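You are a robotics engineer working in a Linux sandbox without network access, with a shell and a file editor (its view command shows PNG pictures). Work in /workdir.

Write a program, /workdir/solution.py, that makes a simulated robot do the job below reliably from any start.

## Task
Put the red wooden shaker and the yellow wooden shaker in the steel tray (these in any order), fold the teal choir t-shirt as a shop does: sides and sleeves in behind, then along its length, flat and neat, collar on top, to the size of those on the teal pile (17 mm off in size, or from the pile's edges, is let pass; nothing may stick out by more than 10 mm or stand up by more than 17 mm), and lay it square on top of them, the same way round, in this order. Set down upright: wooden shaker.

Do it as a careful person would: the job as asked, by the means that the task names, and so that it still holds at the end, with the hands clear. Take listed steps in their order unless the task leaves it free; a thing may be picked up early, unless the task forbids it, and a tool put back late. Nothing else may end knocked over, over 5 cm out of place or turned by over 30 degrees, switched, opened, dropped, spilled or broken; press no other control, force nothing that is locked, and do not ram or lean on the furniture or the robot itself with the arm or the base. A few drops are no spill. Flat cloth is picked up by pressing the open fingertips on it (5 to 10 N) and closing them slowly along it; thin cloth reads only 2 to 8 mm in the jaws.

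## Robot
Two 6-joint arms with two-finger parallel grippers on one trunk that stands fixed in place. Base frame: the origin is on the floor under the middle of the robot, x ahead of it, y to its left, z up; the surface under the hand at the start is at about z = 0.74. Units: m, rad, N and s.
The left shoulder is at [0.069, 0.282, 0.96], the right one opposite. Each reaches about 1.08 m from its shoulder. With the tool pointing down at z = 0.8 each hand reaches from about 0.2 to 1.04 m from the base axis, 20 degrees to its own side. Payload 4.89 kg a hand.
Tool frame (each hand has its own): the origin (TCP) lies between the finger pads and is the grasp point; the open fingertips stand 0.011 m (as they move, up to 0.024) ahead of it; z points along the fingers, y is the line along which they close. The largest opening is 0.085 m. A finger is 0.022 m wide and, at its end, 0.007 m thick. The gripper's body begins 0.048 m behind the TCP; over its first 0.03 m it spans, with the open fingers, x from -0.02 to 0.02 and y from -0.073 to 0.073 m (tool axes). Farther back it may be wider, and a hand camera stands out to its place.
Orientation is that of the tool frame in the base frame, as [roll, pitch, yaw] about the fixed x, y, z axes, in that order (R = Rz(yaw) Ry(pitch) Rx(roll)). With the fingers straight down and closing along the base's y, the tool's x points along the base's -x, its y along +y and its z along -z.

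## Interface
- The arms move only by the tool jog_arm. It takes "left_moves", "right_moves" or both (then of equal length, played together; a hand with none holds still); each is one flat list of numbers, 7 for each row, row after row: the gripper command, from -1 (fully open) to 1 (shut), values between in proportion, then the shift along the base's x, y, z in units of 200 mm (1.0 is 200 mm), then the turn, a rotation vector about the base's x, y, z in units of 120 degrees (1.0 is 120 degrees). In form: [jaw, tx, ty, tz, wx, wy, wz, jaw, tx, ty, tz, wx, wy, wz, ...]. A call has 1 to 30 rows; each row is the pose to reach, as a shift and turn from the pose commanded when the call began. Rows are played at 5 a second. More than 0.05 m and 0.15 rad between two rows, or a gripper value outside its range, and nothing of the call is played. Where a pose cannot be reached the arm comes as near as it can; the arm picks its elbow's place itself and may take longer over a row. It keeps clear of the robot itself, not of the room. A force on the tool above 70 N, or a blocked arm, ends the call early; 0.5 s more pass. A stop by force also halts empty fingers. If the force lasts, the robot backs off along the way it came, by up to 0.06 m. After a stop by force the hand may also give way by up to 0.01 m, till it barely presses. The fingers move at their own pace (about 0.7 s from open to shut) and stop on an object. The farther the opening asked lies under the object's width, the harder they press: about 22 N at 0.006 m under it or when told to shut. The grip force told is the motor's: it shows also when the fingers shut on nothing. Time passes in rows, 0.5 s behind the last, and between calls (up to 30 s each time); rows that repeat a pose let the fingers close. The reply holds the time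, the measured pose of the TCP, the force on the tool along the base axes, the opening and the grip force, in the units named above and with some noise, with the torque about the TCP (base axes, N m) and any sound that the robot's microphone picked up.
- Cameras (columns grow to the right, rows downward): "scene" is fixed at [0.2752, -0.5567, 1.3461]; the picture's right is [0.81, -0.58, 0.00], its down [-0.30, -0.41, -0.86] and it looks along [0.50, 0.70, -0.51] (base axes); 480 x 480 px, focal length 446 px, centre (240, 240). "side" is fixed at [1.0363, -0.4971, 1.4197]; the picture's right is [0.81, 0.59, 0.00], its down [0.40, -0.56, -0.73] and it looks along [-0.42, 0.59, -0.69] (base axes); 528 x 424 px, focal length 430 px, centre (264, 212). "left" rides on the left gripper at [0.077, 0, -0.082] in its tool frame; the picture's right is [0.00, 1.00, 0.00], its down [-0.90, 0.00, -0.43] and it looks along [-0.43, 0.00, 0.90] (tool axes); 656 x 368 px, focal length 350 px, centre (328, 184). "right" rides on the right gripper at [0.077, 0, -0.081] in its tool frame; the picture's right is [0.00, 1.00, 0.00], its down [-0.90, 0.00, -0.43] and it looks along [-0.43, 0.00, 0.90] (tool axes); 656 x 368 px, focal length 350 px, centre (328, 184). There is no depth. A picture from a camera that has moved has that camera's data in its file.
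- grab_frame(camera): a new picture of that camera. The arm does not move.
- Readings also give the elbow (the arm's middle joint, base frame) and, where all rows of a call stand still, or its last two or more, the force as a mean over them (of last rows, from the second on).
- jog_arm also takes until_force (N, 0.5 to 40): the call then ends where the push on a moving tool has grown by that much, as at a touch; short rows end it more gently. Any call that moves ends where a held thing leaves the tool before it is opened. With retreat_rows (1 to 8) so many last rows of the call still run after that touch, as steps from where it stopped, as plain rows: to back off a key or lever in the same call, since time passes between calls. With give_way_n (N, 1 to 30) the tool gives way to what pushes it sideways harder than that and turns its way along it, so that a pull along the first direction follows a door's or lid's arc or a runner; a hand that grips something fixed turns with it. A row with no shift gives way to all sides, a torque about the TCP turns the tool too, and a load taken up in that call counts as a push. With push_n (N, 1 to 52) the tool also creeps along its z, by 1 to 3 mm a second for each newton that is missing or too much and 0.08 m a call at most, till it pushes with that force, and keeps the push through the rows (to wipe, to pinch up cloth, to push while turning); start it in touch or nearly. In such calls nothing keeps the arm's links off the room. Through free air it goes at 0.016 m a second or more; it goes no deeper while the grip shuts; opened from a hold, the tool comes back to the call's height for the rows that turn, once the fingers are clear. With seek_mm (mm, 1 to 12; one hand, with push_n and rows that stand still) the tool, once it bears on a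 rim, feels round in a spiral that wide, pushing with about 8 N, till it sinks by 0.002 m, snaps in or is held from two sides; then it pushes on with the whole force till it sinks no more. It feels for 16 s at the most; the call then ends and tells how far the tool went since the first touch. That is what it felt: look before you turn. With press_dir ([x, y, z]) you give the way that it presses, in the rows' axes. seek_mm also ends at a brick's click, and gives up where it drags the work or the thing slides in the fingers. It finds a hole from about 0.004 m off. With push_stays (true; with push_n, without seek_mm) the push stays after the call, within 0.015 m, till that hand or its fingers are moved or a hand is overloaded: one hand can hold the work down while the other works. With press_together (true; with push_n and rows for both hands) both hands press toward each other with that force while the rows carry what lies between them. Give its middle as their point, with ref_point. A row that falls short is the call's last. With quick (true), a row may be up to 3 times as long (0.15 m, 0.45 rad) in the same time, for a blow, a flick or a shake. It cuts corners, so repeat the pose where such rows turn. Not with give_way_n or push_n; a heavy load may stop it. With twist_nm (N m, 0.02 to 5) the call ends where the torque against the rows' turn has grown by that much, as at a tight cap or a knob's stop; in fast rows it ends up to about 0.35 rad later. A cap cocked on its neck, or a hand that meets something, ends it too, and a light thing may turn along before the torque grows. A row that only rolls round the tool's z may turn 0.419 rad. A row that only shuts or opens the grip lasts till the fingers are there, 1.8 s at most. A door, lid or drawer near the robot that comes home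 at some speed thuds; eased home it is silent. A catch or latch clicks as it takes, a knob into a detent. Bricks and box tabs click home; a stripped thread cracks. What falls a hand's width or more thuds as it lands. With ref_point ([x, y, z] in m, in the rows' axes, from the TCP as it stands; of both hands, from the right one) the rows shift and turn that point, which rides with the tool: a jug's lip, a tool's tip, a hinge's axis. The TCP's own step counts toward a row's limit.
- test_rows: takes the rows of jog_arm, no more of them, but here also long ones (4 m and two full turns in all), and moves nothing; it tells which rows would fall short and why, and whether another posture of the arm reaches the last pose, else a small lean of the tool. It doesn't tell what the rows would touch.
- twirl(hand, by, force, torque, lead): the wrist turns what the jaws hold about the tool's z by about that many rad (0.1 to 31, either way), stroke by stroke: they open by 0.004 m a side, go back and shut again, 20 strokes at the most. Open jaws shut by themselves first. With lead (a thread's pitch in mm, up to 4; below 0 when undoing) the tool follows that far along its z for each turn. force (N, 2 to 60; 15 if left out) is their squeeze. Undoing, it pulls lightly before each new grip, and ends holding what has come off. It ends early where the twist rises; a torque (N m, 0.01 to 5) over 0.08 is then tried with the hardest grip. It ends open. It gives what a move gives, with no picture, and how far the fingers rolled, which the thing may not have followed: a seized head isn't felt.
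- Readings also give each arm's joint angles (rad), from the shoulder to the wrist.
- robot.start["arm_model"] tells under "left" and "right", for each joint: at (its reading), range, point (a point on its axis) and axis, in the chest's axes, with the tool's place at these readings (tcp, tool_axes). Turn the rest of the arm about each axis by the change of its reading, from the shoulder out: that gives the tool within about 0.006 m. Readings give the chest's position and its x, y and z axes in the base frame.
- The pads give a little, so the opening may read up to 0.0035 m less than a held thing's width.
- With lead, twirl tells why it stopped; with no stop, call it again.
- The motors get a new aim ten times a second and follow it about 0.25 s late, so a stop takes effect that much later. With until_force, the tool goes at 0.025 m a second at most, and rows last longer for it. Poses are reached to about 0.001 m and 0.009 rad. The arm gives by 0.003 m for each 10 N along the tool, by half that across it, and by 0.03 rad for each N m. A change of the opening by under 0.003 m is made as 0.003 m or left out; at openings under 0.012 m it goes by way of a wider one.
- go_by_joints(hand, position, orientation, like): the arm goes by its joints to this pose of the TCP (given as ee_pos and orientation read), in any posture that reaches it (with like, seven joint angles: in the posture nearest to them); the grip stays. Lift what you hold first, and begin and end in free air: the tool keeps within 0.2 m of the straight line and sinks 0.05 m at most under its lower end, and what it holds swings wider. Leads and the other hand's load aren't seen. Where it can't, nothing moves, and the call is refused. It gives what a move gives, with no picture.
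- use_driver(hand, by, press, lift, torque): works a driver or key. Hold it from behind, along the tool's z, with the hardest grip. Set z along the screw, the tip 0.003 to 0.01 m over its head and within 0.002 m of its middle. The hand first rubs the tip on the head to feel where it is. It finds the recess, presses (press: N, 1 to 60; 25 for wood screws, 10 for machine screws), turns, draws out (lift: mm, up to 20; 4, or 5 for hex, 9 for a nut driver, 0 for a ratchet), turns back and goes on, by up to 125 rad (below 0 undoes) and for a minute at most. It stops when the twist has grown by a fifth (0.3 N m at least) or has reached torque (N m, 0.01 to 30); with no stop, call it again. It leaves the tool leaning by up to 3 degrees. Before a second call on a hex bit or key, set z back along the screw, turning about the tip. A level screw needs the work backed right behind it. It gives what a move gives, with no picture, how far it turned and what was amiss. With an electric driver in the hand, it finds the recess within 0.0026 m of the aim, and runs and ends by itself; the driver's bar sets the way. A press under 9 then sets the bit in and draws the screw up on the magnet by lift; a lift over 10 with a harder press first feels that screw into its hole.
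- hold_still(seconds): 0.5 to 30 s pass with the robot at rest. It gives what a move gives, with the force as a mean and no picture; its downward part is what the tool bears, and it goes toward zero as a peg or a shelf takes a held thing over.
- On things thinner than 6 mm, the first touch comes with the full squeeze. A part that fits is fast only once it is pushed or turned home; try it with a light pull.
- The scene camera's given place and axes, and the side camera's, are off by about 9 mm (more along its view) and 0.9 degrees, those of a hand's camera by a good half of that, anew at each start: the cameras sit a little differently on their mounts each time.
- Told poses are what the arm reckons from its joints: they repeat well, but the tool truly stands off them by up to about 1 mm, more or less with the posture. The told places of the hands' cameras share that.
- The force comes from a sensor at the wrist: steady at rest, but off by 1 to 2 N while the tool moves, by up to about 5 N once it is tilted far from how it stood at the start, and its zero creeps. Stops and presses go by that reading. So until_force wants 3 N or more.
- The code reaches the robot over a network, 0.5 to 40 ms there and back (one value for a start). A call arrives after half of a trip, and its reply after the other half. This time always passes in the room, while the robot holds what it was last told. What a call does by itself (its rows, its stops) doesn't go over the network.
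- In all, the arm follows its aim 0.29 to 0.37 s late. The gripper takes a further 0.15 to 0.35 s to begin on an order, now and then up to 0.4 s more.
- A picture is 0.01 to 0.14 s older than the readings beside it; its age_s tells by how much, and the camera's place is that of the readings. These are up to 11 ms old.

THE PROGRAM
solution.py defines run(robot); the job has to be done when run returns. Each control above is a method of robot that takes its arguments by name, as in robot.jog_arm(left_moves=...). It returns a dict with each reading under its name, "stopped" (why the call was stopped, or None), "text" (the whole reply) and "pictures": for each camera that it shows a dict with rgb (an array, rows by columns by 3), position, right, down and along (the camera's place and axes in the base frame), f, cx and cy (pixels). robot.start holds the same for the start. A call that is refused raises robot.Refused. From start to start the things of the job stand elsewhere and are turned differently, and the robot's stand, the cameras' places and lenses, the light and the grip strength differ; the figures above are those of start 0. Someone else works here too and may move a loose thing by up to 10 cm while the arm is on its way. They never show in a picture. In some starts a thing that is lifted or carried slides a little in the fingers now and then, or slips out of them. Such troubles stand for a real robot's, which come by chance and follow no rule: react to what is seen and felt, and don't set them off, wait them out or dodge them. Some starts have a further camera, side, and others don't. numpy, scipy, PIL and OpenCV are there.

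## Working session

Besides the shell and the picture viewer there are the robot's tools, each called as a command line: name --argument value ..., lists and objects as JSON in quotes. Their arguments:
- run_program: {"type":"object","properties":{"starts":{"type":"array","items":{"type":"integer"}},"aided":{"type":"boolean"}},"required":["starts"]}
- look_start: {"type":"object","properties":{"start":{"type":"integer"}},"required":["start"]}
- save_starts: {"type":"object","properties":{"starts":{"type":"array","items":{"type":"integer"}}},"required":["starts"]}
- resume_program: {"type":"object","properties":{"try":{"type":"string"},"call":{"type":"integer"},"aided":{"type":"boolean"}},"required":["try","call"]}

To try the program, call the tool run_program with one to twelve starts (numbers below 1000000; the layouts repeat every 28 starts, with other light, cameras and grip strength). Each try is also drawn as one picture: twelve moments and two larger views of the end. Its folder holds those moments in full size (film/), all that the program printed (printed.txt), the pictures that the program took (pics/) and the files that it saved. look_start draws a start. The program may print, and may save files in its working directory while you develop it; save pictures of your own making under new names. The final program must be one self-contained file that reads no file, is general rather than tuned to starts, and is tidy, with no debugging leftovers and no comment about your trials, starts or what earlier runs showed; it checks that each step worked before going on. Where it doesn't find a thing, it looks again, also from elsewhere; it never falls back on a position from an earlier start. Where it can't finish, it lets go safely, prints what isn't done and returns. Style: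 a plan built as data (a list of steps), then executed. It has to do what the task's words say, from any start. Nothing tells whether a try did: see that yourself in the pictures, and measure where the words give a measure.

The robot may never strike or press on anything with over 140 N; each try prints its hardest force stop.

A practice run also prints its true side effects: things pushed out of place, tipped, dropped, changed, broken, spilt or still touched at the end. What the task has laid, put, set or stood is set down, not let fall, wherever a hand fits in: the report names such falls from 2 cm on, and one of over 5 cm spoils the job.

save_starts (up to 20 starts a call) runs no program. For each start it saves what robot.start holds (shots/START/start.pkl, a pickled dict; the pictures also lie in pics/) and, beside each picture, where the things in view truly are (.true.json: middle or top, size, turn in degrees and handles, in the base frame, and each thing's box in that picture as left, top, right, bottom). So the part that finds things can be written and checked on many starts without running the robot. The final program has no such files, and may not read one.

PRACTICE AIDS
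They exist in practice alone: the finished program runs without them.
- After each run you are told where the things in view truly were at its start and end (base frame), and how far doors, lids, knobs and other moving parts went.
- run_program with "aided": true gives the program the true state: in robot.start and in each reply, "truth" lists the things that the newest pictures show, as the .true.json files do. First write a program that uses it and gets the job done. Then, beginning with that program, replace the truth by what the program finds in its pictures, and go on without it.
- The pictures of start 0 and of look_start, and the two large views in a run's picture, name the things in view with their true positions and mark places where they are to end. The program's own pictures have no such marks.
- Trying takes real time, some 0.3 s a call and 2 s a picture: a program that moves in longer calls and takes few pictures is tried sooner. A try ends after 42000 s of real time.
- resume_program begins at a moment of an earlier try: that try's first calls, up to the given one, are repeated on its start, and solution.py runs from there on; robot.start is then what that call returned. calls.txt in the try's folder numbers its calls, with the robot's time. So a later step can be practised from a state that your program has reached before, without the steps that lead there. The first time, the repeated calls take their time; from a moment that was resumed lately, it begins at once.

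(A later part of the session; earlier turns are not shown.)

```bash
cd /workdir; mkdir -p dev; cat > dev/summ.py <<'E'
import json,glob,pickle,os
for s in range(40):
    th={}
    for f in glob.glob(f'shots/{s}/pics/*.true.json'):
        for t in json.load(open(f))['things']:
            k=(t['name'],tuple(t.get('centre',t.get('top'))))
            th[k]=t
    d=pickle.load(open(f'shots/{s}/start.pkl','rb'))
    print('==',s,list(d['pictures']),d['left_ee_pos'],d['right_ee_pos'], [ (d['pictures'][c]['rgb'].shape[:2],d['pictures'][c]['f']) for c in ('left','right')])
    for k,t in sorted(th.items()):
        t=dict(t); t.pop('box',None); t.pop('corners',None); t.pop('tilt',None)
        if t['name']=='choir tray': continue
        print('   ',*[v for v in t.values()])
E
python3 dev/summ.py
```

```text
== 0 ['scene', 'right', 'left', 'side'] [0.6512, 0.324, 1.0195] [0.6413, -0.2239, 1.0808] [((368, 656), 350.3), ((368, 656), 350.3)]
    steel tray [0.825, 0.125, 0.755] [0.15, 0.13, 0.03] -78.0 [0.74, 0.77]
    teal choir t-shirt [0.882, -0.23, 0.742] 0.748 [[0.65, -0.064, 0.742], [0.651, -0.397, 0.742], [0.997, -0.482, 0.743], [0.996, 0.022, 0.743]] 1.0 [1.085, -0.23, 0.742]
    wooden shaker [0.663, 0.058, 0.77] [0.042, 0.042, 0.06] -112.0 [0.74, 0.8]
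    wooden shaker [0.667, 0.221, 0.77] [0.042, 0.042, 0.06] -91.0 [0.74, 0.8]
== 1 ['scene', 'right', 'left', 'side'] [0.6007, 0.2325, 0.9896] [0.5281, -0.1879, 1.0651] [((368, 656), 350.3), ((368, 656), 350.3)]
    steel tray [0.882, 0.179, 0.755] [0.15, 0.13, 0.03] -119.0 [0.74, 0.77]
    teal choir t-shirt [0.867, -0.204, 0.742] 0.75 [[0.639, -0.033, 0.742], [0.632, -0.366, 0.742], [0.977, -0.459, 0.743], [0.986, 0.046, 0.743]] 1.0 [1.07, -0.208, 0.742]
    wooden shaker [0.69, 0.114, 0.77] [0.042, 0.042, 0.06] 63.0 [0.74, 0.8]
    wooden shaker [0.701, 0.212, 0.77] [0.042, 0.042, 0.06] -56.0 [0.74, 0.8]
== 2 ['scene', 'right', 'left', 'side'] [0.6702, 0.2186, 1.0191] [0.4947, -0.2633, 1.0564] [((368, 656), 350.3), ((368, 656), 350.3)]
    steel tray [0.887, 0.21, 0.755] [0.15, 0.13, 0.03] -104.0 [0.74, 0.77]
    teal choir t-shirt [0.866, -0.153, 0.742] 0.748 [[0.64, 0.02, 0.742], [0.63, -0.312, 0.742], [0.973, -0.409, 0.743], [0.989, 0.095, 0.743]] 1.0 [1.069, -0.16, 0.742]
    wooden shaker [0.659, 0.119, 0.77] [0.042, 0.042, 0.06] -114.0 [0.74, 0.8]
    wooden shaker [0.769, 0.044, 0.77] [0.042, 0.042, 0.06] -81.0 [0.74, 0.8]
== 3 ['scene', 'right', 'left', 'side'] [0.6434, 0.2541, 1.0272] [0.5595, -0.2997, 0.9983] [((368, 656), 350.3), ((368, 656), 350.3)]
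    steel tray [0.864, 0.08, 0.755] [0.15, 0.13, 0.03] -91.0 [0.74, 0.77]
    teal choir t-shirt [0.891, -0.274, 0.742] 0.749 [[0.662, -0.104, 0.742], [0.657, -0.437, 0.742], [1.002, -0.528, 0.743], [1.009, -0.023, 0.743]] 1.0 [1.094, -0.277, 0.742]
    wooden shaker [0.714, 0.067, 0.77] [0.042, 0.042, 0.06] -5.0 [0.74, 0.8]
    wooden shaker [0.781, 0.203, 0.77] [0.042, 0.042, 0.06] -81.0 [0.74, 0.8]
== 4 ['scene', 'right', 'left', 'side'] [0.5321, 0.1771, 1.0858] [0.6524, -0.288, 1.073] [((368, 656), 350.3), ((368, 656), 350.3)]
    teal choir t-shirt [0.893, -0.209, 0.742] 0.749 [[0.668, -0.033, 0.742], [0.655, -0.366, 0.742], [0.997, -0.465, 0.743], [1.018, 0.039, 0.743]] 1.0 [1.096, -0.217, 0.742]
    wooden shaker [0.711, 0.088, 0.77] [0.042, 0.042, 0.06] -154.0 [0.74, 0.8]
    wooden shaker [0.719, 0.255, 0.77] [0.042, 0.042, 0.06] -54.0 [0.74, 0.8]
== 5 ['scene', 'right', 'left', 'side'] [0.5812, 0.1728, 1.062] [0.4998, -0.2546, 1.0543] [((368, 656), 350.3), ((368, 656), 350.3)]
    steel tray [0.869, 0.104, 0.755] [0.15, 0.13, 0.03] -84.0 [0.74, 0.77]
    teal choir t-shirt [0.866, -0.213, 0.742] 0.748 [[0.634, -0.048, 0.742], [0.635, -0.38, 0.742], [0.982, -0.465, 0.743], [0.98, 0.039, 0.743]] 1.0 [1.069, -0.213, 0.742]
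    wooden shaker [0.656, 0.197, 0.77] [0.042, 0.042, 0.06] -129.0 [0.74, 0.8]
    wooden shaker [0.672, -0.021, 0.77] [0.042, 0.042, 0.06] -70.0 [0.74, 0.8]
== 6 ['scene', 'right', 'left', 'side'] [0.6551, 0.2775, 1.0417] [0.5755, -0.2351, 1.0572] [((368, 656), 350.3), ((368, 656), 350.3)]
    steel tray [0.865, 0.194, 0.755] [0.15, 0.13, 0.03] -76.0 [0.74, 0.77]
    teal choir t-shirt [0.862, -0.162, 0.742] 0.748 [[0.625, -0.004, 0.742], [0.637, -0.337, 0.742], [0.986, -0.41, 0.743], [0.968, 0.094, 0.743]] 1.0 [1.065, -0.155, 0.742]
    wooden shaker [0.701, 0.197, 0.77] [0.042, 0.042, 0.06] -55.0 [0.74, 0.8]
    wooden shaker [0.727, 0.045, 0.77] [0.042, 0.042, 0.06] -112.0 [0.74, 0.8]
== 7 ['scene', 'right', 'left', 'side'] [0.7016, 0.3173, 1.0409] [0.5847, -0.258, 1.0537] [((368, 656), 350.3), ((368, 656), 350.3)]
    steel tray [0.861, 0.131, 0.755] [0.15, 0.13, 0.03] -83.0 [0.74, 0.77]
    teal choir t-shirt [0.858, -0.208, 0.742] 0.748 [[0.622, -0.049, 0.742], [0.631, -0.381, 0.742], [0.98, -0.457, 0.743], [0.965, 0.047, 0.743]] 1.0 [1.061, -0.202, 0.742]
    wooden shaker [0.697, 0.204, 0.77] [0.042, 0.042, 0.06] -92.0 [0.74, 0.8]
    wooden shaker [0.7, 0.102, 0.77] [0.042, 0.042, 0.06] -71.0 [0.74, 0.8]
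== 8 ['scene', 'right', 'left', 'side'] [0.6684, 0.2389, 1.0667] [0.6412, -0.3344, 1.0829] [((368, 656), 350.3), ((368, 656), 350.3)]
    steel tray [0.856, 0.115, 0.755] [0.15, 0.13, 0.03] -111.0 [0.74, 0.77]
    teal choir t-shirt [0.878, -0.203, 0.742] 0.748 [[0.648, -0.034, 0.742], [0.645, -0.367, 0.742], [0.99, -0.457, 0.743], [0.995, 0.048, 0.743]] 1.0 [1.081, -0.206, 0.742]
    wooden shaker [0.691, 0.031, 0.77] [0.042, 0.042, 0.06] -102.0 [0.74, 0.8]
    wooden shaker [0.708, 0.236, 0.77] [0.042, 0.042, 0.06] -60.0 [0.74, 0.8]
== 9 ['scene', 'right', 'left', 'side'] [0.6194, 0.2187, 1.052] [0.6376, -0.36, 1.064] [((368, 656), 350.3), ((368, 656), 350.3)]
    steel tray [0.863, 0.051, 0.755] [0.15, 0.13, 0.03] -92.0 [0.74, 0.77]
    teal choir t-shirt [0.902, -0.267, 0.742] 0.748 [[0.67, -0.102, 0.742], [0.671, -0.435, 0.742], [1.018, -0.519, 0.743], [1.016, -0.014, 0.743]] 1.0 [1.105, -0.266, 0.742]
    wooden shaker [0.69, -0.027, 0.77] [0.042, 0.042, 0.06] -94.0 [0.74, 0.8]
    wooden shaker [0.708, 0.158, 0.77] [0.042, 0.042, 0.06] -67.0 [0.74, 0.8]
== 10 ['scene', 'right', 'left', 'side'] [0.6065, 0.1435, 1.0474] [0.6985, -0.3191, 1.0173] [((368, 656), 350.3), ((368, 656), 350.3)]
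    steel tray [0.877, 0.063, 0.755] [0.15, 0.13, 0.03] -97.0 [0.74, 0.77]
    teal choir t-shirt [0.862, -0.261, 0.742] 0.749 [[0.628, -0.098, 0.742], [0.633, -0.431, 0.742], [0.981, -0.512, 0.743], [0.972, -0.007, 0.743]] 1.0 [1.065, -0.258, 0.742]
    wooden shaker [0.661, 0.166, 0.77] [0.042, 0.042, 0.06] -97.0 [0.74, 0.8]
    wooden shaker [0.809, -0.069, 0.77] [0.042, 0.042, 0.06] -83.0 [0.74, 0.8]
== 11 ['scene', 'right', 'left', 'side'] [0.5588, 0.25, 1.0124] [0.6209, -0.201, 0.991] [((368, 656), 350.3), ((368, 656), 350.3)]
    steel tray [0.877, 0.127, 0.755] [0.15, 0.13, 0.03] -103.0 [0.74, 0.77]
    teal choir t-shirt [0.875, -0.212, 0.742] 0.748 [[0.646, -0.043, 0.742], [0.641, -0.376, 0.742], [0.986, -0.466, 0.743], [0.993, 0.038, 0.743]] 1.0 [1.078, -0.215, 0.742]
    wooden shaker [0.686, 0.107, 0.77] [0.042, 0.042, 0.06] -100.0 [0.74, 0.8]
    wooden shaker [0.694, 0.228, 0.77] [0.042, 0.042, 0.06] -83.0 [0.74, 0.8]
== 12 ['scene', 'right', 'left', 'side'] [0.5149, 0.2212, 1.0287] [0.696, -0.2885, 1.0302] [((368, 656), 350.3), ((368, 656), 350.3)]
    teal choir t-shirt [0.873, -0.171, 0.742] 0.749 [[0.637, -0.012, 0.742], [0.647, -0.344, 0.742], [0.995, -0.42, 0.743], [0.98, 0.084, 0.743]] 1.0 [1.076, -0.165, 0.742]
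    wooden shaker [0.643, 0.035, 0.77] [0.042, 0.042, 0.06] -109.0 [0.74, 0.8]
    wooden shaker [0.744, 0.194, 0.77] [0.042, 0.042, 0.06] -94.0 [0.74, 0.8]
== 13 ['scene', 'right', 'left', 'side'] [0.5456, 0.1287, 1.0485] [0.6896, -0.3406, 0.9947] [((368, 656), 350.3), ((368, 656), 350.3)]
    folded teal t-shirt [0.822, -0.677, 0.75] [0.189, 0.229, 0.021] -92.0 [0.738, 0.762]
    folded teal t-shirt [0.823, -0.68, 0.771] [0.189, 0.229, 0.021] -89.0 [0.761, 0.782]
    steel tray [0.832, 0.058, 0.755] [0.15, 0.13, 0.03] -87.0 [0.74, 0.77]
    teal choir t-shirt [0.836, -0.255, 0.742] 0.748 [[0.61, -0.08, 0.742], [0.599, -0.413, 0.742], [0.942, -0.511, 0.743], [0.959, -0.006, 0.743]] 1.0 [1.039, -0.261, 0.742]
    wooden shaker [0.667, 0.134, 0.77] [0.042, 0.042, 0.06] -25.0 [0.74, 0.8]
    wooden shaker [0.703, 0.009, 0.77] [0.042, 0.042, 0.06] -114.0 [0.74, 0.8]
== 14 ['scene', 'right', 'left', 'side'] [0.7197, 0.297, 1.0038] [0.5247, -0.2821, 1.0677] [((368, 656), 350.3), ((368, 656), 350.3)]
    steel tray [0.916, 0.179, 0.755] [0.15, 0.13, 0.03] -64.0 [0.74, 0.77]
    teal choir t-shirt [0.883, -0.214, 0.742] 0.748 [[0.65, -0.05, 0.742], [0.653, -0.383, 0.742], [1.0, -0.465, 0.743], [0.995, 0.039, 0.743]] 1.0 [1.086, -0.212, 0.742]
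    wooden shaker [0.653, 0.165, 0.77] [0.042, 0.042, 0.06] -116.0 [0.74, 0.8]
    wooden shaker [0.729, 0.029, 0.77] [0.042, 0.042, 0.06] -92.0 [0.74, 0.8]
== 15 ['scene', 'right', 'left', 'side'] [0.6041, 0.2919, 1.0616] [0.628, -0.2847, 1.0832] [((368, 656), 350.3), ((368, 656), 350.3)]
    steel tray [0.822, 0.191, 0.755] [0.15, 0.13, 0.03] -90.0 [0.74, 0.77]
    teal choir t-shirt [0.866, -0.23, 0.742] 0.748 [[0.635, -0.064, 0.742], [0.634, -0.397, 0.742], [0.981, -0.483, 0.743], [0.981, 0.022, 0.743]] 1.0 [1.069, -0.23, 0.742]
    wooden shaker [0.654, 0.152, 0.77] [0.042, 0.042, 0.06] -21.0 [0.74, 0.8]
    wooden shaker [0.801, 0.065, 0.77] [0.042, 0.042, 0.06] -71.0 [0.74, 0.8]
== 16 ['scene', 'right', 'left', 'side'] [0.5345, 0.168, 1.0313] [0.5692, -0.2744, 1.0676] [((368, 656), 350.3), ((368, 656), 350.3)]
    steel tray [0.857, 0.188, 0.755] [0.15, 0.13, 0.03] -103.0 [0.74, 0.77]
    teal choir t-shirt [0.863, -0.21, 0.742] 0.748 [[0.635, -0.04, 0.742], [0.629, -0.373, 0.742], [0.973, -0.465, 0.743], [0.982, 0.04, 0.743]] 1.0 [1.066, -0.214, 0.742]
    wooden shaker [0.66, 0.075, 0.77] [0.042, 0.042, 0.06] -110.0 [0.74, 0.8]
    wooden shaker [0.683, 0.211, 0.77] [0.042, 0.042, 0.06] -89.0 [0.74, 0.8]
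== 17 ['scene', 'right', 'left', 'side'] [0.5828, 0.2829, 1.0461] [0.6995, -0.355, 0.9856] [((368, 656), 350.3), ((368, 656), 350.3)]
    folded teal t-shirt [0.836, -0.628, 0.771] [0.189, 0.229, 0.021] -87.0 [0.761, 0.782]
    folded teal t-shirt [0.837, -0.623, 0.75] [0.189, 0.229, 0.021] -89.0 [0.738, 0.762]
    teal choir t-shirt [0.841, -0.215, 0.742] 0.748 [[0.604, -0.056, 0.742], [0.616, -0.389, 0.742], [0.965, -0.463, 0.743], [0.947, 0.041, 0.743]] 1.0 [1.044, -0.208, 0.742]
    wooden shaker [0.668, 0.154, 0.77] [0.042, 0.042, 0.06] -87.0 [0.74, 0.8]
    wooden shaker [0.719, 0.034, 0.77] [0.042, 0.042, 0.06] -89.0 [0.74, 0.8]
== 18 ['scene', 'right', 'left', 'side'] [0.5698, 0.291, 0.9865] [0.5298, -0.1822, 0.9965] [((368, 656), 350.3), ((368, 656), 350.3)]
    steel tray [0.875, 0.169, 0.755] [0.15, 0.13, 0.03] -75.0 [0.74, 0.77]
    teal choir t-shirt [0.836, -0.219, 0.742] 0.748 [[0.609, -0.045, 0.742], [0.6, -0.378, 0.742], [0.944, -0.474, 0.743], [0.958, 0.03, 0.743]] 1.0 [1.039, -0.224, 0.742]
    wooden shaker [0.638, 0.194, 0.77] [0.042, 0.042, 0.06] -85.0 [0.74, 0.8]
    wooden shaker [0.644, 0.085, 0.77] [0.042, 0.042, 0.06] -106.0 [0.74, 0.8]
== 19 ['scene', 'right', 'left', 'side'] [0.4893, 0.3466, 0.9838] [0.5491, -0.112, 1.0445] [((368, 656), 350.3), ((368, 656), 350.3)]
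    teal choir t-shirt [0.866, -0.13, 0.742] 0.748 [[0.635, 0.036, 0.742], [0.634, -0.297, 0.742], [0.981, -0.383, 0.743], [0.981, 0.122, 0.743]] 1.0 [1.069, -0.13, 0.742]
    wooden shaker [0.677, 0.312, 0.77] [0.042, 0.042, 0.06] -76.0 [0.74, 0.8]
    wooden shaker [0.715, 0.174, 0.77] [0.042, 0.042, 0.06] 158.0 [0.74, 0.8]
== 20 ['scene', 'right', 'left', 'side'] [0.6052, 0.3297, 1.0444] [0.6096, -0.2478, 1.0614] [((368, 656), 350.3), ((368, 656), 350.3)]
    teal choir t-shirt [0.89, -0.168, 0.742] 0.748 [[0.668, 0.011, 0.742], [0.65, -0.321, 0.742], [0.991, -0.426, 0.743], [1.018, 0.078, 0.743]] 1.0 [1.093, -0.179, 0.742]
    wooden shaker [0.683, 0.073, 0.77] [0.042, 0.042, 0.06] -89.0 [0.74, 0.8]
    wooden shaker [0.753, 0.17, 0.77] [0.042, 0.042, 0.06] -122.0 [0.74, 0.8]
== 21 ['scene', 'right', 'left', 'side'] [0.5252, 0.196, 1.0557] [0.6528, -0.3167, 1.0783] [((368, 656), 350.3), ((368, 656), 350.3)]
    teal choir t-shirt [0.848, -0.223, 0.742] 0.748 [[0.612, -0.063, 0.742], [0.621, -0.396, 0.742], [0.97, -0.472, 0.743], [0.956, 0.032, 0.743]] 1.0 [1.051, -0.218, 0.742]
    wooden shaker [0.658, 0.173, 0.77] [0.042, 0.042, 0.06] 102.0 [0.74, 0.8]
    wooden shaker [0.739, 0.024, 0.77] [0.042, 0.042, 0.06] 83.0 [0.74, 0.8]
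== 22 ['scene', 'right', 'left', 'side'] [0.6421, 0.3505, 0.9933] [0.5597, -0.2062, 1.0625] [((368, 656), 350.3), ((368, 656), 350.3)]
    steel tray [0.86, 0.249, 0.755] [0.15, 0.13, 0.03] -121.0 [0.74, 0.77]
    teal choir t-shirt [0.856, -0.165, 0.742] 0.749 [[0.635, 0.016, 0.742], [0.615, -0.317, 0.742], [0.955, -0.424, 0.743], [0.986, 0.08, 0.743]] 1.0 [1.059, -0.177, 0.742]
    wooden shaker [0.703, 0.154, 0.77] [0.042, 0.042, 0.06] -72.0 [0.74, 0.8]
    wooden shaker [0.783, 0.078, 0.77] [0.042, 0.042, 0.06] -54.0 [0.74, 0.8]
== 23 ['scene', 'right', 'left', 'side'] [0.654, 0.2555, 0.985] [0.6182, -0.2924, 0.9938] [((368, 656), 350.3), ((368, 656), 350.3)]
    steel tray [0.91, 0.18, 0.755] [0.15, 0.13, 0.03] -96.0 [0.74, 0.77]
    teal choir t-shirt [0.833, -0.222, 0.742] 0.749 [[0.602, -0.055, 0.742], [0.601, -0.388, 0.742], [0.947, -0.475, 0.743], [0.949, 0.029, 0.743]] 1.0 [1.036, -0.223, 0.742]
    wooden shaker [0.637, 0.1, 0.77] [0.042, 0.042, 0.06] -90.0 [0.74, 0.8]
    wooden shaker [0.725, 0.06, 0.77] [0.042, 0.042, 0.06] -104.0 [0.74, 0.8]
== 24 ['scene', 'right', 'left', 'side'] [0.7064, 0.3197, 1.0201] [0.5964, -0.2057, 1.0249] [((368, 656), 350.3), ((368, 656), 350.3)]
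    steel tray [0.861, 0.19, 0.755] [0.15, 0.13, 0.03] -90.0 [0.74, 0.77]
    teal choir t-shirt [0.891, -0.183, 0.742] 0.748 [[0.658, -0.018, 0.742], [0.661, -0.351, 0.742], [1.007, -0.435, 0.743], [1.004, 0.07, 0.743]] 1.0 [1.094, -0.182, 0.742]
    wooden shaker [0.699, 0.211, 0.77] [0.042, 0.042, 0.06] 176.0 [0.74, 0.8]
    wooden shaker [0.708, 0.084, 0.77] [0.042, 0.042, 0.06] -61.0 [0.74, 0.8]
== 25 ['scene', 'right', 'left', 'side'] [0.634, 0.3014, 1.0685] [0.5229, -0.2005, 1.0105] [((368, 656), 350.3), ((368, 656), 350.3)]
    teal choir t-shirt [0.897, -0.223, 0.742] 0.748 [[0.67, -0.05, 0.742], [0.661, -0.383, 0.742], [1.005, -0.477, 0.743], [1.018, 0.027, 0.743]] 1.0 [1.1, -0.228, 0.742]
    wooden shaker [0.695, 0.069, 0.77] [0.042, 0.042, 0.06] -125.0 [0.74, 0.8]
    wooden shaker [0.785, 0.01, 0.77] [0.042, 0.042, 0.06] -120.0 [0.74, 0.8]
== 26 ['scene', 'right', 'left', 'side'] [0.5928, 0.2653, 0.9823] [0.5474, -0.2605, 1.0691] [((368, 656), 350.3), ((368, 656), 350.3)]
    steel tray [0.942, 0.155, 0.755] [0.15, 0.13, 0.03] -120.0 [0.74, 0.77]
    teal choir t-shirt [0.839, -0.222, 0.742] 0.749 [[0.608, -0.055, 0.742], [0.607, -0.388, 0.742], [0.953, -0.475, 0.743], [0.954, 0.03, 0.743]] 1.0 [1.042, -0.223, 0.742]
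    wooden shaker [0.675, 0.118, 0.77] [0.042, 0.042, 0.06] -98.0 [0.74, 0.8]
    wooden shaker [0.73, 0.009, 0.77] [0.042, 0.042, 0.06] 102.0 [0.74, 0.8]
== 27 ['scene', 'right', 'left', 'side'] [0.5497, 0.1095, 1.0827] [0.6801, -0.389, 1.0608] [((368, 656), 350.3), ((368, 656), 350.3)]
    teal choir t-shirt [0.841, -0.316, 0.742] 0.748 [[0.602, -0.161, 0.742], [0.618, -0.493, 0.742], [0.967, -0.563, 0.743], [0.944, -0.059, 0.743]] 1.0 [1.044, -0.307, 0.742]
    wooden shaker [0.661, -0.055, 0.77] [0.042, 0.042, 0.06] -77.0 [0.74, 0.8]
    wooden shaker [0.731, -0.03, 0.77] [0.042, 0.042, 0.06] -61.0 [0.74, 0.8]
== 28 ['scene', 'right', 'left', 'side'] [0.6107, 0.2959, 1.0404] [0.5847, -0.3241, 1.0604] [((368, 656), 350.3), ((368, 656), 350.3)]
    steel tray [0.825, 0.125, 0.755] [0.15, 0.13, 0.03] -78.0 [0.74, 0.77]
    teal choir t-shirt [0.882, -0.23, 0.742] 0.748 [[0.65, -0.064, 0.742], [0.651, -0.397, 0.742], [0.997, -0.482, 0.743], [0.996, 0.022, 0.743]] 1.0 [1.085, -0.23, 0.742]
    wooden shaker [0.663, 0.058, 0.77] [0.042, 0.042, 0.06] -112.0 [0.74, 0.8]
    wooden shaker [0.667, 0.221, 0.77] [0.042, 0.042, 0.06] -91.0 [0.74, 0.8]
== 29 ['scene', 'right', 'left', 'side'] [0.638, 0.2716, 0.9912] [0.5338, -0.1711, 1.0711] [((368, 656), 350.3), ((368, 656), 350.3)]
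    steel tray [0.882, 0.179, 0.755] [0.15, 0.13, 0.03] -119.0 [0.74, 0.77]
    teal choir t-shirt [0.867, -0.204, 0.742] 0.75 [[0.639, -0.033, 0.742], [0.632, -0.366, 0.742], [0.977, -0.459, 0.743], [0.986, 0.046, 0.743]] 1.0 [1.07, -0.208, 0.742]
    wooden shaker [0.69, 0.114, 0.77] [0.042, 0.042, 0.06] 63.0 [0.74, 0.8]
    wooden shaker [0.701, 0.212, 0.77] [0.042, 0.042, 0.06] -56.0 [0.74, 0.8]
== 30 ['scene', 'right', 'left', 'side'] [0.703, 0.3784, 1.0131] [0.7111, -0.2603, 0.9789] [((368, 656), 350.3), ((368, 656), 350.3)]
    folded teal t-shirt [0.863, -0.585, 0.75] [0.189, 0.229, 0.021] -109.0 [0.738, 0.762]
    folded teal t-shirt [0.865, -0.589, 0.771] [0.189, 0.229, 0.021] -106.0 [0.761, 0.782]
    steel tray [0.887, 0.21, 0.755] [0.15, 0.13, 0.03] -104.0 [0.74, 0.77]
    teal choir t-shirt [0.866, -0.154, 0.742] 0.748 [[0.64, 0.02, 0.742], [0.629, -0.313, 0.742], [0.973, -0.409, 0.743], [0.989, 0.095, 0.743]] 1.0 [1.069, -0.16, 0.742]
    wooden shaker [0.659, 0.119, 0.77] [0.042, 0.042, 0.06] -115.0 [0.74, 0.8]
    wooden shaker [0.769, 0.044, 0.77] [0.042, 0.042, 0.06] -81.0 [0.74, 0.8]
== 31 ['scene', 'right', 'left', 'side'] [0.5324, 0.1755, 1.0769] [0.6234, -0.2627, 1.0117] [((368, 656), 350.3), ((368, 656), 350.3)]
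    teal choir t-shirt [0.891, -0.274, 0.742] 0.749 [[0.662, -0.105, 0.742], [0.657, -0.438, 0.742], [1.002, -0.528, 0.743], [1.009, -0.024, 0.743]] 1.0 [1.094, -0.277, 0.742]
    wooden shaker [0.714, 0.067, 0.77] [0.042, 0.042, 0.06] -5.0 [0.74, 0.8]
    wooden shaker [0.781, 0.202, 0.77] [0.042, 0.042, 0.06] -81.0 [0.74, 0.8]
== 32 ['scene', 'right', 'left', 'side'] [0.5277, 0.2963, 1.0723] [0.5528, -0.2297, 1.007] [((368, 656), 350.3), ((368, 656), 350.3)]
    teal choir t-shirt [0.893, -0.209, 0.742] 0.749 [[0.668, -0.033, 0.742], [0.655, -0.366, 0.742], [0.997, -0.465, 0.743], [1.018, 0.039, 0.743]] 1.0 [1.096, -0.217, 0.742]
    wooden shaker [0.711, 0.088, 0.77] [0.042, 0.042, 0.06] -154.0 [0.74, 0.8]
    wooden shaker [0.719, 0.255, 0.77] [0.042, 0.042, 0.06] -54.0 [0.74, 0.8]
== 33 ['scene', 'right', 'left', 'side'] [0.6188, 0.2395, 1.0286] [0.6246, -0.3643, 1.0795] [((368, 656), 350.3), ((368, 656), 350.3)]
    steel tray [0.869, 0.104, 0.755] [0.15, 0.13, 0.03] -84.0 [0.74, 0.77]
    teal choir t-shirt [0.866, -0.213, 0.742] 0.748 [[0.634, -0.048, 0.742], [0.635, -0.38, 0.742], [0.982, -0.465, 0.743], [0.98, 0.039, 0.743]] 1.0 [1.069, -0.213, 0.742]
    wooden shaker [0.656, 0.197, 0.77] [0.042, 0.042, 0.06] -129.0 [0.74, 0.8]
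    wooden shaker [0.672, -0.021, 0.77] [0.042, 0.042, 0.06] -70.0 [0.74, 0.8]
== 34 ['scene', 'right', 'left', 'side'] [0.6866, 0.2412, 1.0401] [0.515, -0.2203, 1.0795] [((368, 656), 350.3), ((368, 656), 350.3)]
    steel tray [0.865, 0.194, 0.755] [0.15, 0.13, 0.03] -76.0 [0.74, 0.77]
    teal choir t-shirt [0.862, -0.162, 0.742] 0.748 [[0.625, -0.004, 0.742], [0.637, -0.337, 0.742], [0.986, -0.41, 0.743], [0.968, 0.094, 0.743]] 1.0 [1.065, -0.155, 0.742]
    wooden shaker [0.701, 0.197, 0.77] [0.042, 0.042, 0.06] -55.0 [0.74, 0.8]
    wooden shaker [0.727, 0.045, 0.77] [0.042, 0.042, 0.06] -112.0 [0.74, 0.8]
== 35 ['scene', 'right', 'left', 'side'] [0.5211, 0.2058, 1.0492] [0.6577, -0.2621, 1.0568] [((368, 656), 350.3), ((368, 656), 350.3)]
    teal choir t-shirt [0.858, -0.208, 0.742] 0.748 [[0.622, -0.049, 0.742], [0.631, -0.381, 0.742], [0.98, -0.457, 0.743], [0.965, 0.047, 0.743]] 1.0 [1.061, -0.202, 0.742]
    wooden shaker [0.697, 0.204, 0.77] [0.042, 0.042, 0.06] -92.0 [0.74, 0.8]
    wooden shaker [0.7, 0.102, 0.77] [0.042, 0.042, 0.06] -71.0 [0.74, 0.8]
== 36 ['scene', 'right', 'left', 'side'] [0.6353, 0.2693, 1.027] [0.5554, -0.2223, 1.0136] [((368, 656), 350.3), ((368, 656), 350.3)]
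    steel tray [0.856, 0.115, 0.755] [0.15, 0.13, 0.03] -111.0 [0.74, 0.77]
    teal choir t-shirt [0.878, -0.203, 0.742] 0.748 [[0.648, -0.034, 0.742], [0.645, -0.367, 0.742], [0.99, -0.457, 0.743], [0.995, 0.048, 0.743]] 1.0 [1.081, -0.206, 0.742]
    wooden shaker [0.691, 0.031, 0.77] [0.042, 0.042, 0.06] -102.0 [0.74, 0.8]
    wooden shaker [0.708, 0.236, 0.77] [0.042, 0.042, 0.06] -60.0 [0.74, 0.8]
== 37 ['scene', 'right', 'left', 'side'] [0.5645, 0.1967, 1.0141] [0.5644, -0.2756, 0.9939] [((368, 656), 350.3), ((368, 656), 350.3)]
    steel tray [0.863, 0.051, 0.755] [0.15, 0.13, 0.03] -92.0 [0.74, 0.77]
    teal choir t-shirt [0.902, -0.267, 0.742] 0.748 [[0.67, -0.102, 0.742], [0.671, -0.435, 0.742], [1.018, -0.519, 0.743], [1.016, -0.014, 0.743]] 1.0 [1.105, -0.266, 0.742]
    wooden shaker [0.69, -0.027, 0.77] [0.042, 0.042, 0.06] -94.0 [0.74, 0.8]
    wooden shaker [0.708, 0.158, 0.77] [0.042, 0.042, 0.06] -67.0 [0.74, 0.8]
== 38 ['scene', 'right', 'left', 'side'] [0.538, 0.1576, 1.037] [0.628, -0.3687, 1.0452] [((368, 656), 350.3), ((368, 656), 350.3)]
    teal choir t-shirt [0.862, -0.261, 0.742] 0.749 [[0.628, -0.098, 0.742], [0.633, -0.431, 0.742], [0.981, -0.512, 0.743], [0.972, -0.007, 0.743]] 1.0 [1.065, -0.258, 0.742]
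    wooden shaker [0.661, 0.166, 0.77] [0.042, 0.042, 0.06] -97.0 [0.74, 0.8]
    wooden shaker [0.809, -0.069, 0.77] [0.042, 0.042, 0.06] -83.0 [0.74, 0.8]
== 39 ['scene', 'right', 'left', 'side'] [0.6554, 0.3148, 1.039] [0.5675, -0.2881, 0.9935] [((368, 656), 350.3), ((368, 656), 350.3)]
    steel tray [0.877, 0.127, 0.755] [0.15, 0.13, 0.03] -103.0 [0.74, 0.77]
    teal choir t-shirt [0.875, -0.212, 0.742] 0.748 [[0.646, -0.042, 0.742], [0.641, -0.375, 0.742], [0.986, -0.466, 0.743], [0.993, 0.039, 0.743]] 1.0 [1.078, -0.215, 0.742]
    wooden shaker [0.686, 0.108, 0.77] [0.042, 0.042, 0.06] -100.0 [0.74, 0.8]
    wooden shaker [0.694, 0.228, 0.77] [0.042, 0.042, 0.06] -83.0 [0.74, 0.8]
```

```bash
cd /workdir; cat > dev/mont.py <<'E'
import sys,cv2,numpy as np
def mont(files,out,cols=4,scale=0.5,labels=None):
    ims=[]
    for i,f in enumerate(files):
        im=cv2.imread(f) if isinstance(f,str) else f
        im=cv2.resize(im,None,fx=scale,fy=scale,interpolation=cv2.INTER_AREA)
        if labels: cv2.putText(im,str(labels[i]),(3,14),0,0.5,(255,255,255),1)
        ims.append(im)
    h=max(i.shape[0] for i in ims); w=max(i.shape[1] for i in ims)
    rows=(len(ims)+cols-1)//cols
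    M=np.zeros((rows*h,cols*w,3),np.uint8)
    for i,im in enumerate(ims):
        M[i//cols*h:i//cols*h+im.shape[0],i%cols*w:i%cols*w+im.shape[1]]=im
    cv2.imwrite(out,M)
if __name__=='__main__':
    import os
    out,cols,scale=sys.argv[1],int(sys.argv[2]),float(sys.argv[3])
    mont(sys.argv[4:],out,cols,scale,[os.path.basename(f)[:-4] for f in sys.argv[4:]])
E
python3 -c "
import sys; sys.path.insert(0,'dev')
from mont import mont
fs=[];ls=[]
for s in range(14):
    fs+= [f'shots/{s}/pics/000_right.png',f'shots/{s}/pics/000_left.png']; ls+=[f'{s}R',f'{s}L']
mont(fs,'dev/m.png',4,0.55,ls)
"
```

```text
(no output)
```

View /workdir/dev/m.png

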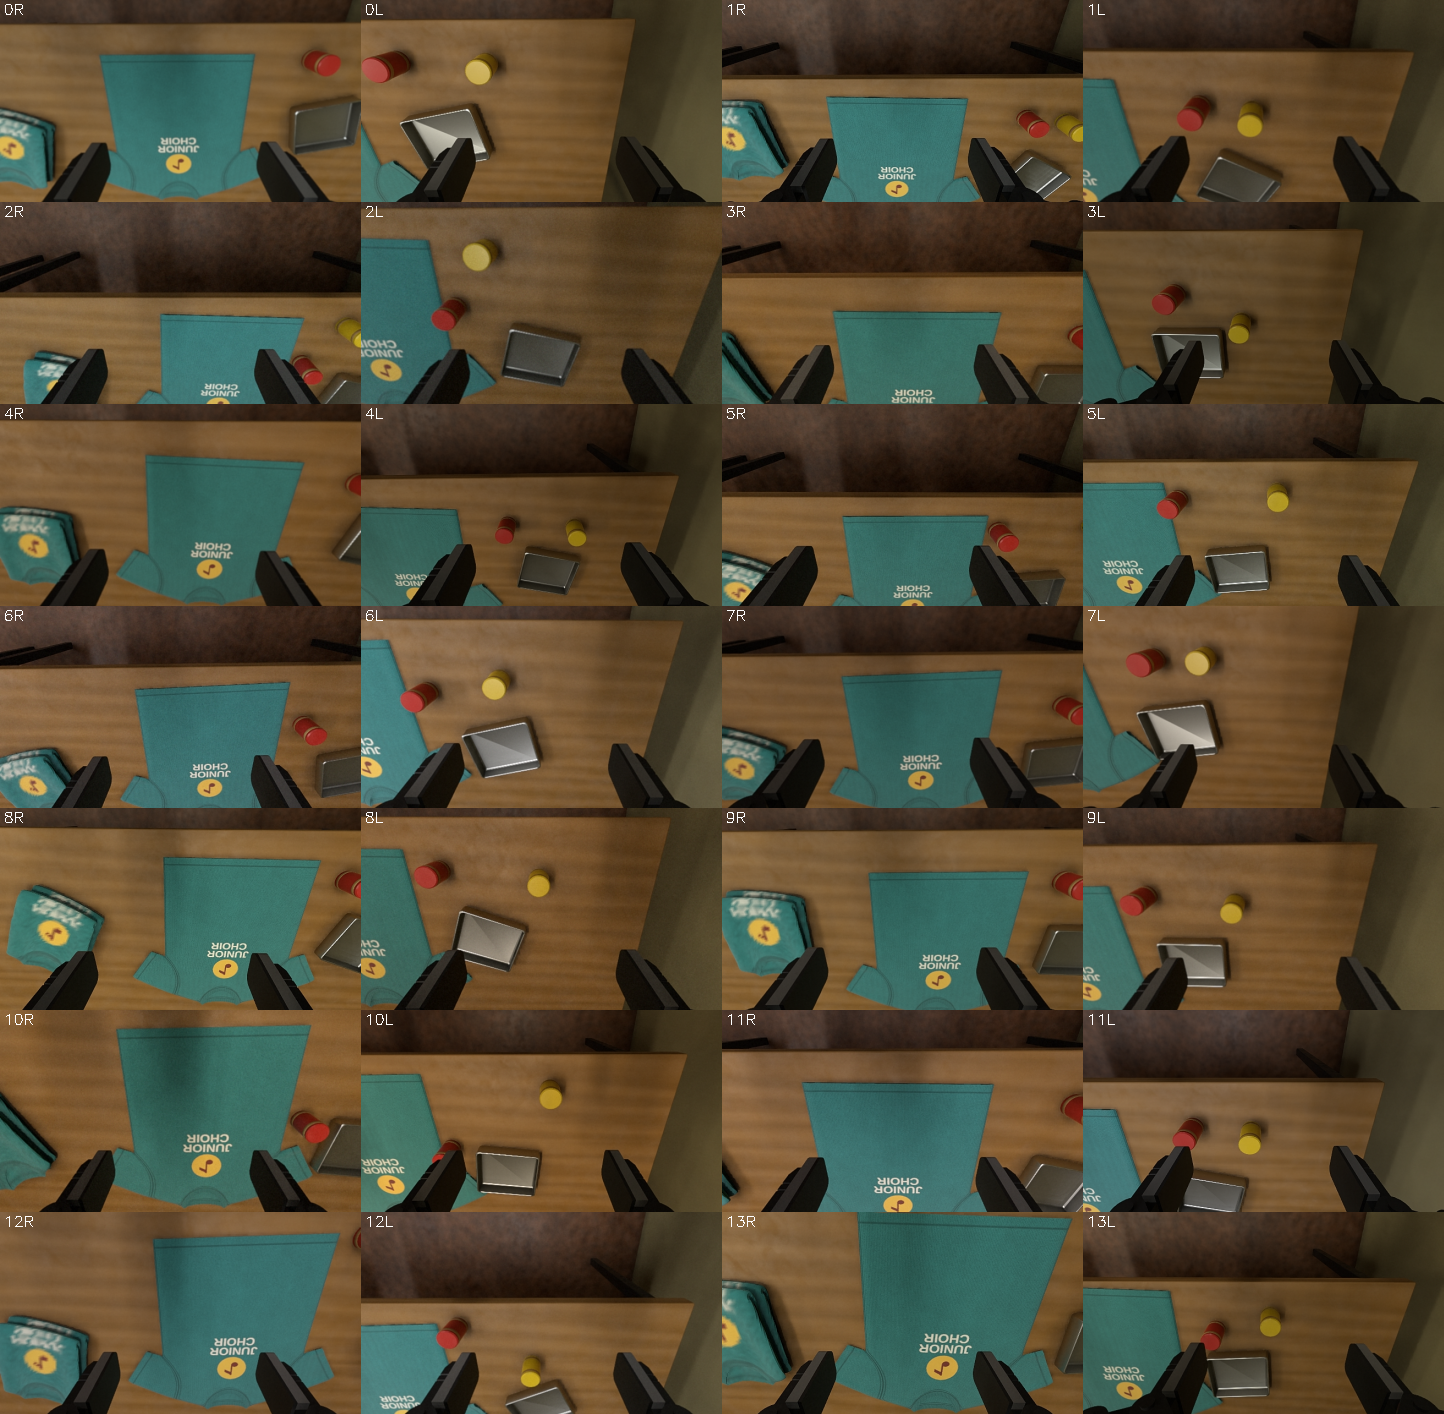

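```bash
cd /workdir; cat > dev/kin.py <<'E'
import numpy as np, pickle
from scipy.spatial.transform import Rotation as Rot
class Arm:
    def __init__(s,m,chest=(0,0,0.96)):
        idx=[0,1,3,4,5,6]
        s.at=np.array(m['at'])[idx]; s.rng=np.array(m['range'])[idx]
        s.pt=np.array(m['point'])[idx]+chest; s.ax=np.array(m['axis'])[idx]
        s.ax/=np.linalg.norm(s.ax,axis=1)[:,None]
        s.tcp=np.array(m['tcp'])+chest; s.R=np.array(m['tool_axes']).T
    def fk(s,q):
        R=np.eye(3); t=np.zeros(3); P=[];A=[]
        for i in range(6):
            P.append(R@s.pt[i]+t); A.append(R@s.ax[i])
            r=Rot.from_rotvec(s.ax[i]*(q[i]-s.at[i])).as_matrix()
            t=R@(s.pt[i]-r@s.pt[i])+t; R=R@r
        return R@s.tcp+t,R@s.R,np.array(P),np.array(A)
    def ik(s,p,R,q=None,n=60):
        q=(s.at if q is None else q).copy()
        for _ in range(n):
            x,r,P,A=s.fk(q)
            e=np.r_[p-x,0.3*Rot.from_matrix(R@r.T).as_rotvec()]
            if np.linalg.norm(e)<1e-4: break
            J=np.r_[np.cross(A,x-P).T,0.3*A.T]
            dq=J.T@np.linalg.solve(J@J.T+1e-4*np.eye(6),e)
            q=np.clip(q+dq*min(1,0.3/np.abs(dq).max()),s.rng[:,0],s.rng[:,1])
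        return q,np.linalg.norm(e)
DOWN=np.diag([-1.,1,-1])
def load(s=0):
    d=pickle.load(open(f'/workdir/shots/{s}/start.pkl','rb'))
    return {h:Arm(d['arm_model'][h]) for h in ('left','right')}
if __name__=='__main__':
    A=load()
    for h in A:
        for z in (0.75,0.95,1.2):
          for tilt in (0,20,35,50,70):
            out=[]
            for y in np.arange(-0.7,0.31,0.1):
                best=0;q=None
                for x in np.arange(0.3,1.25,0.01):
                    b=A[h].pt[0]; az=np.arctan2(y-b[1],x-b[0])
                    R=Rot.from_rotvec([0,0,az]).as_matrix()@Rot.from_rotvec([0,-np.radians(tilt),0]).as_matrix()@DOWN
                    q2,e=A[h].ik(np.array([x,y,z]),R,q)
                    if e<1e-3 and q2[2]>0.2: best=x;q=q2
                    elif best: break
                    elif x>0.5: break
                out.append(best)
            print(h,z,tilt,' '.join('%.2f'%o for o in out))
E
time python3 dev/kin.py
cat > dev/tab.py <<'E'
import pickle,numpy as np,cv2
def ortho(p,z=0.74,x0=0.45,x1=1.35,y0=-1.0,y1=0.6,res=0.002):
    xs=np.arange(x1,x0,-res); ys=np.arange(y1,y0,-res)
    Y,X=np.meshgrid(ys,xs)
    d=np.stack([X,Y,np.full_like(X,z)],-1)-p['position']
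    w=d@p['along']; u=p['cx']+p['f']*(d@p['right'])/w; v=p['cy']+p['f']*(d@p['down'])/w
    u[w<0.02]=-9
    return cv2.remap(p['rgb'],u.astype('f4'),v.astype('f4'),cv2.INTER_LINEAR)
if __name__=='__main__':
    from mont import mont
    d=pickle.load(open('shots/8/start.pkl','rb'))
    ims=[]
    for c,p in d['pictures'].items():
        im=ortho(p)[...,::-1].copy()
        for x in np.arange(0.5,1.31,0.1):
            r=int((1.35-x)/0.002); cv2.line(im,(0,r),(8,r),(255,255,255)); cv2.putText(im,'%.1f'%x,(10,r+4),0,0.4,(255,255,255))
        for y in np.arange(-0.9,0.51,0.1):
            r=int((0.6-y)/0.002); cv2.line(im,(r,440),(r,450),(255,255,255)); cv2.putText(im,'%.1f'%y,(r-12,436),0,0.4,(255,255,255))
        ims.append(im)
    mont(ims,'dev/m.png',2,0.9)
E
python3 dev/tab.py
```

```text
left 0.75 0 0.00 0.00 0.00 0.48 0.63 0.74 0.82 0.88 0.92 0.95 0.97
left 0.75 20 0.00 0.00 0.45 0.63 0.75 0.84 0.91 0.96 1.00 1.03 1.05
left 0.75 35 0.00 0.00 0.54 0.70 0.81 0.89 0.96 1.01 1.05 1.07 1.09
left 0.75 50 0.00 0.35 0.59 0.73 0.84 0.92 0.98 1.03 1.07 1.09 1.11
left 0.75 70 0.00 0.33 0.57 0.72 0.83 0.91 0.97 1.02 1.06 0.00 0.00
left 0.95 0 0.00 0.00 0.00 0.40 0.58 0.69 0.78 0.84 0.88 0.92 0.94
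left 0.95 20 0.00 0.00 0.39 0.59 0.72 0.81 0.88 0.94 0.98 1.01 1.03
left 0.95 35 0.00 0.00 0.53 0.68 0.80 0.88 0.95 1.00 1.04 1.06 1.08
left 0.95 50 0.00 0.38 0.60 0.74 0.85 0.93 0.99 1.04 1.08 0.30 1.12
left 0.95 70 0.00 0.43 0.63 0.77 0.87 0.95 1.01 1.06 1.09 1.12 1.13
left 1.2 0 0.00 0.00 0.00 0.00 0.32 0.51 0.62 0.70 0.75 0.79 0.81
left 1.2 20 0.00 0.00 0.00 0.36 0.55 0.67 0.76 0.82 0.87 0.90 0.92
left 1.2 35 0.00 0.00 0.00 0.54 0.68 0.78 0.85 0.91 0.95 0.98 1.00
left 1.2 50 0.00 0.00 0.47 0.64 0.76 0.85 0.92 0.97 1.01 1.04 1.06
left 1.2 70 0.00 0.32 0.57 0.72 0.82 0.91 0.97 1.02 1.06 1.08 1.10
right 0.75 0 0.93 0.96 0.97 0.98 0.97 0.95 0.92 0.88 0.82 0.74 0.63
right 0.75 20 1.01 1.04 1.05 1.05 1.05 1.03 1.00 0.96 0.91 0.84 0.75
right 0.75 35 1.06 1.08 1.09 1.10 1.09 1.07 1.05 1.01 0.96 0.89 0.81
right 0.75 50 1.08 1.10 1.11 1.12 1.11 1.09 1.07 1.03 0.98 0.92 0.84
right 0.75 70 0.00 0.00 0.00 0.00 0.00 0.00 1.06 1.02 0.97 0.91 0.83
right 0.95 0 0.90 0.93 0.94 0.94 0.94 0.92 0.88 0.84 0.78 0.69 0.58
right 0.95 20 0.99 1.02 1.03 1.03 1.03 1.01 0.98 0.94 0.88 0.81 0.72
right 0.95 35 1.05 1.07 0.32 1.09 1.08 1.06 1.04 1.00 0.95 0.88 0.80
right 0.95 50 1.09 0.33 1.12 1.13 1.12 0.30 1.08 1.04 0.99 0.93 0.85
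right 0.95 70 1.10 1.13 1.14 1.14 1.13 1.12 1.09 1.06 1.01 0.95 0.87
right 1.2 0 0.77 0.80 0.82 0.82 0.81 0.79 0.75 0.70 0.62 0.51 0.32
right 1.2 20 0.89 0.91 0.93 0.93 0.92 0.90 0.87 0.82 0.76 0.67 0.55
right 1.2 35 0.96 0.99 0.62 1.01 1.00 0.98 0.95 0.91 0.85 0.78 0.68
right 1.2 50 1.02 1.05 1.06 1.06 1.06 1.04 1.01 0.97 0.92 0.85 0.76
right 1.2 70 1.07 1.09 1.11 1.11 1.10 1.08 1.06 1.02 0.97 0.91 0.82
real	0m30.142s
user	0m29.844s
sys	0m0.140s
```

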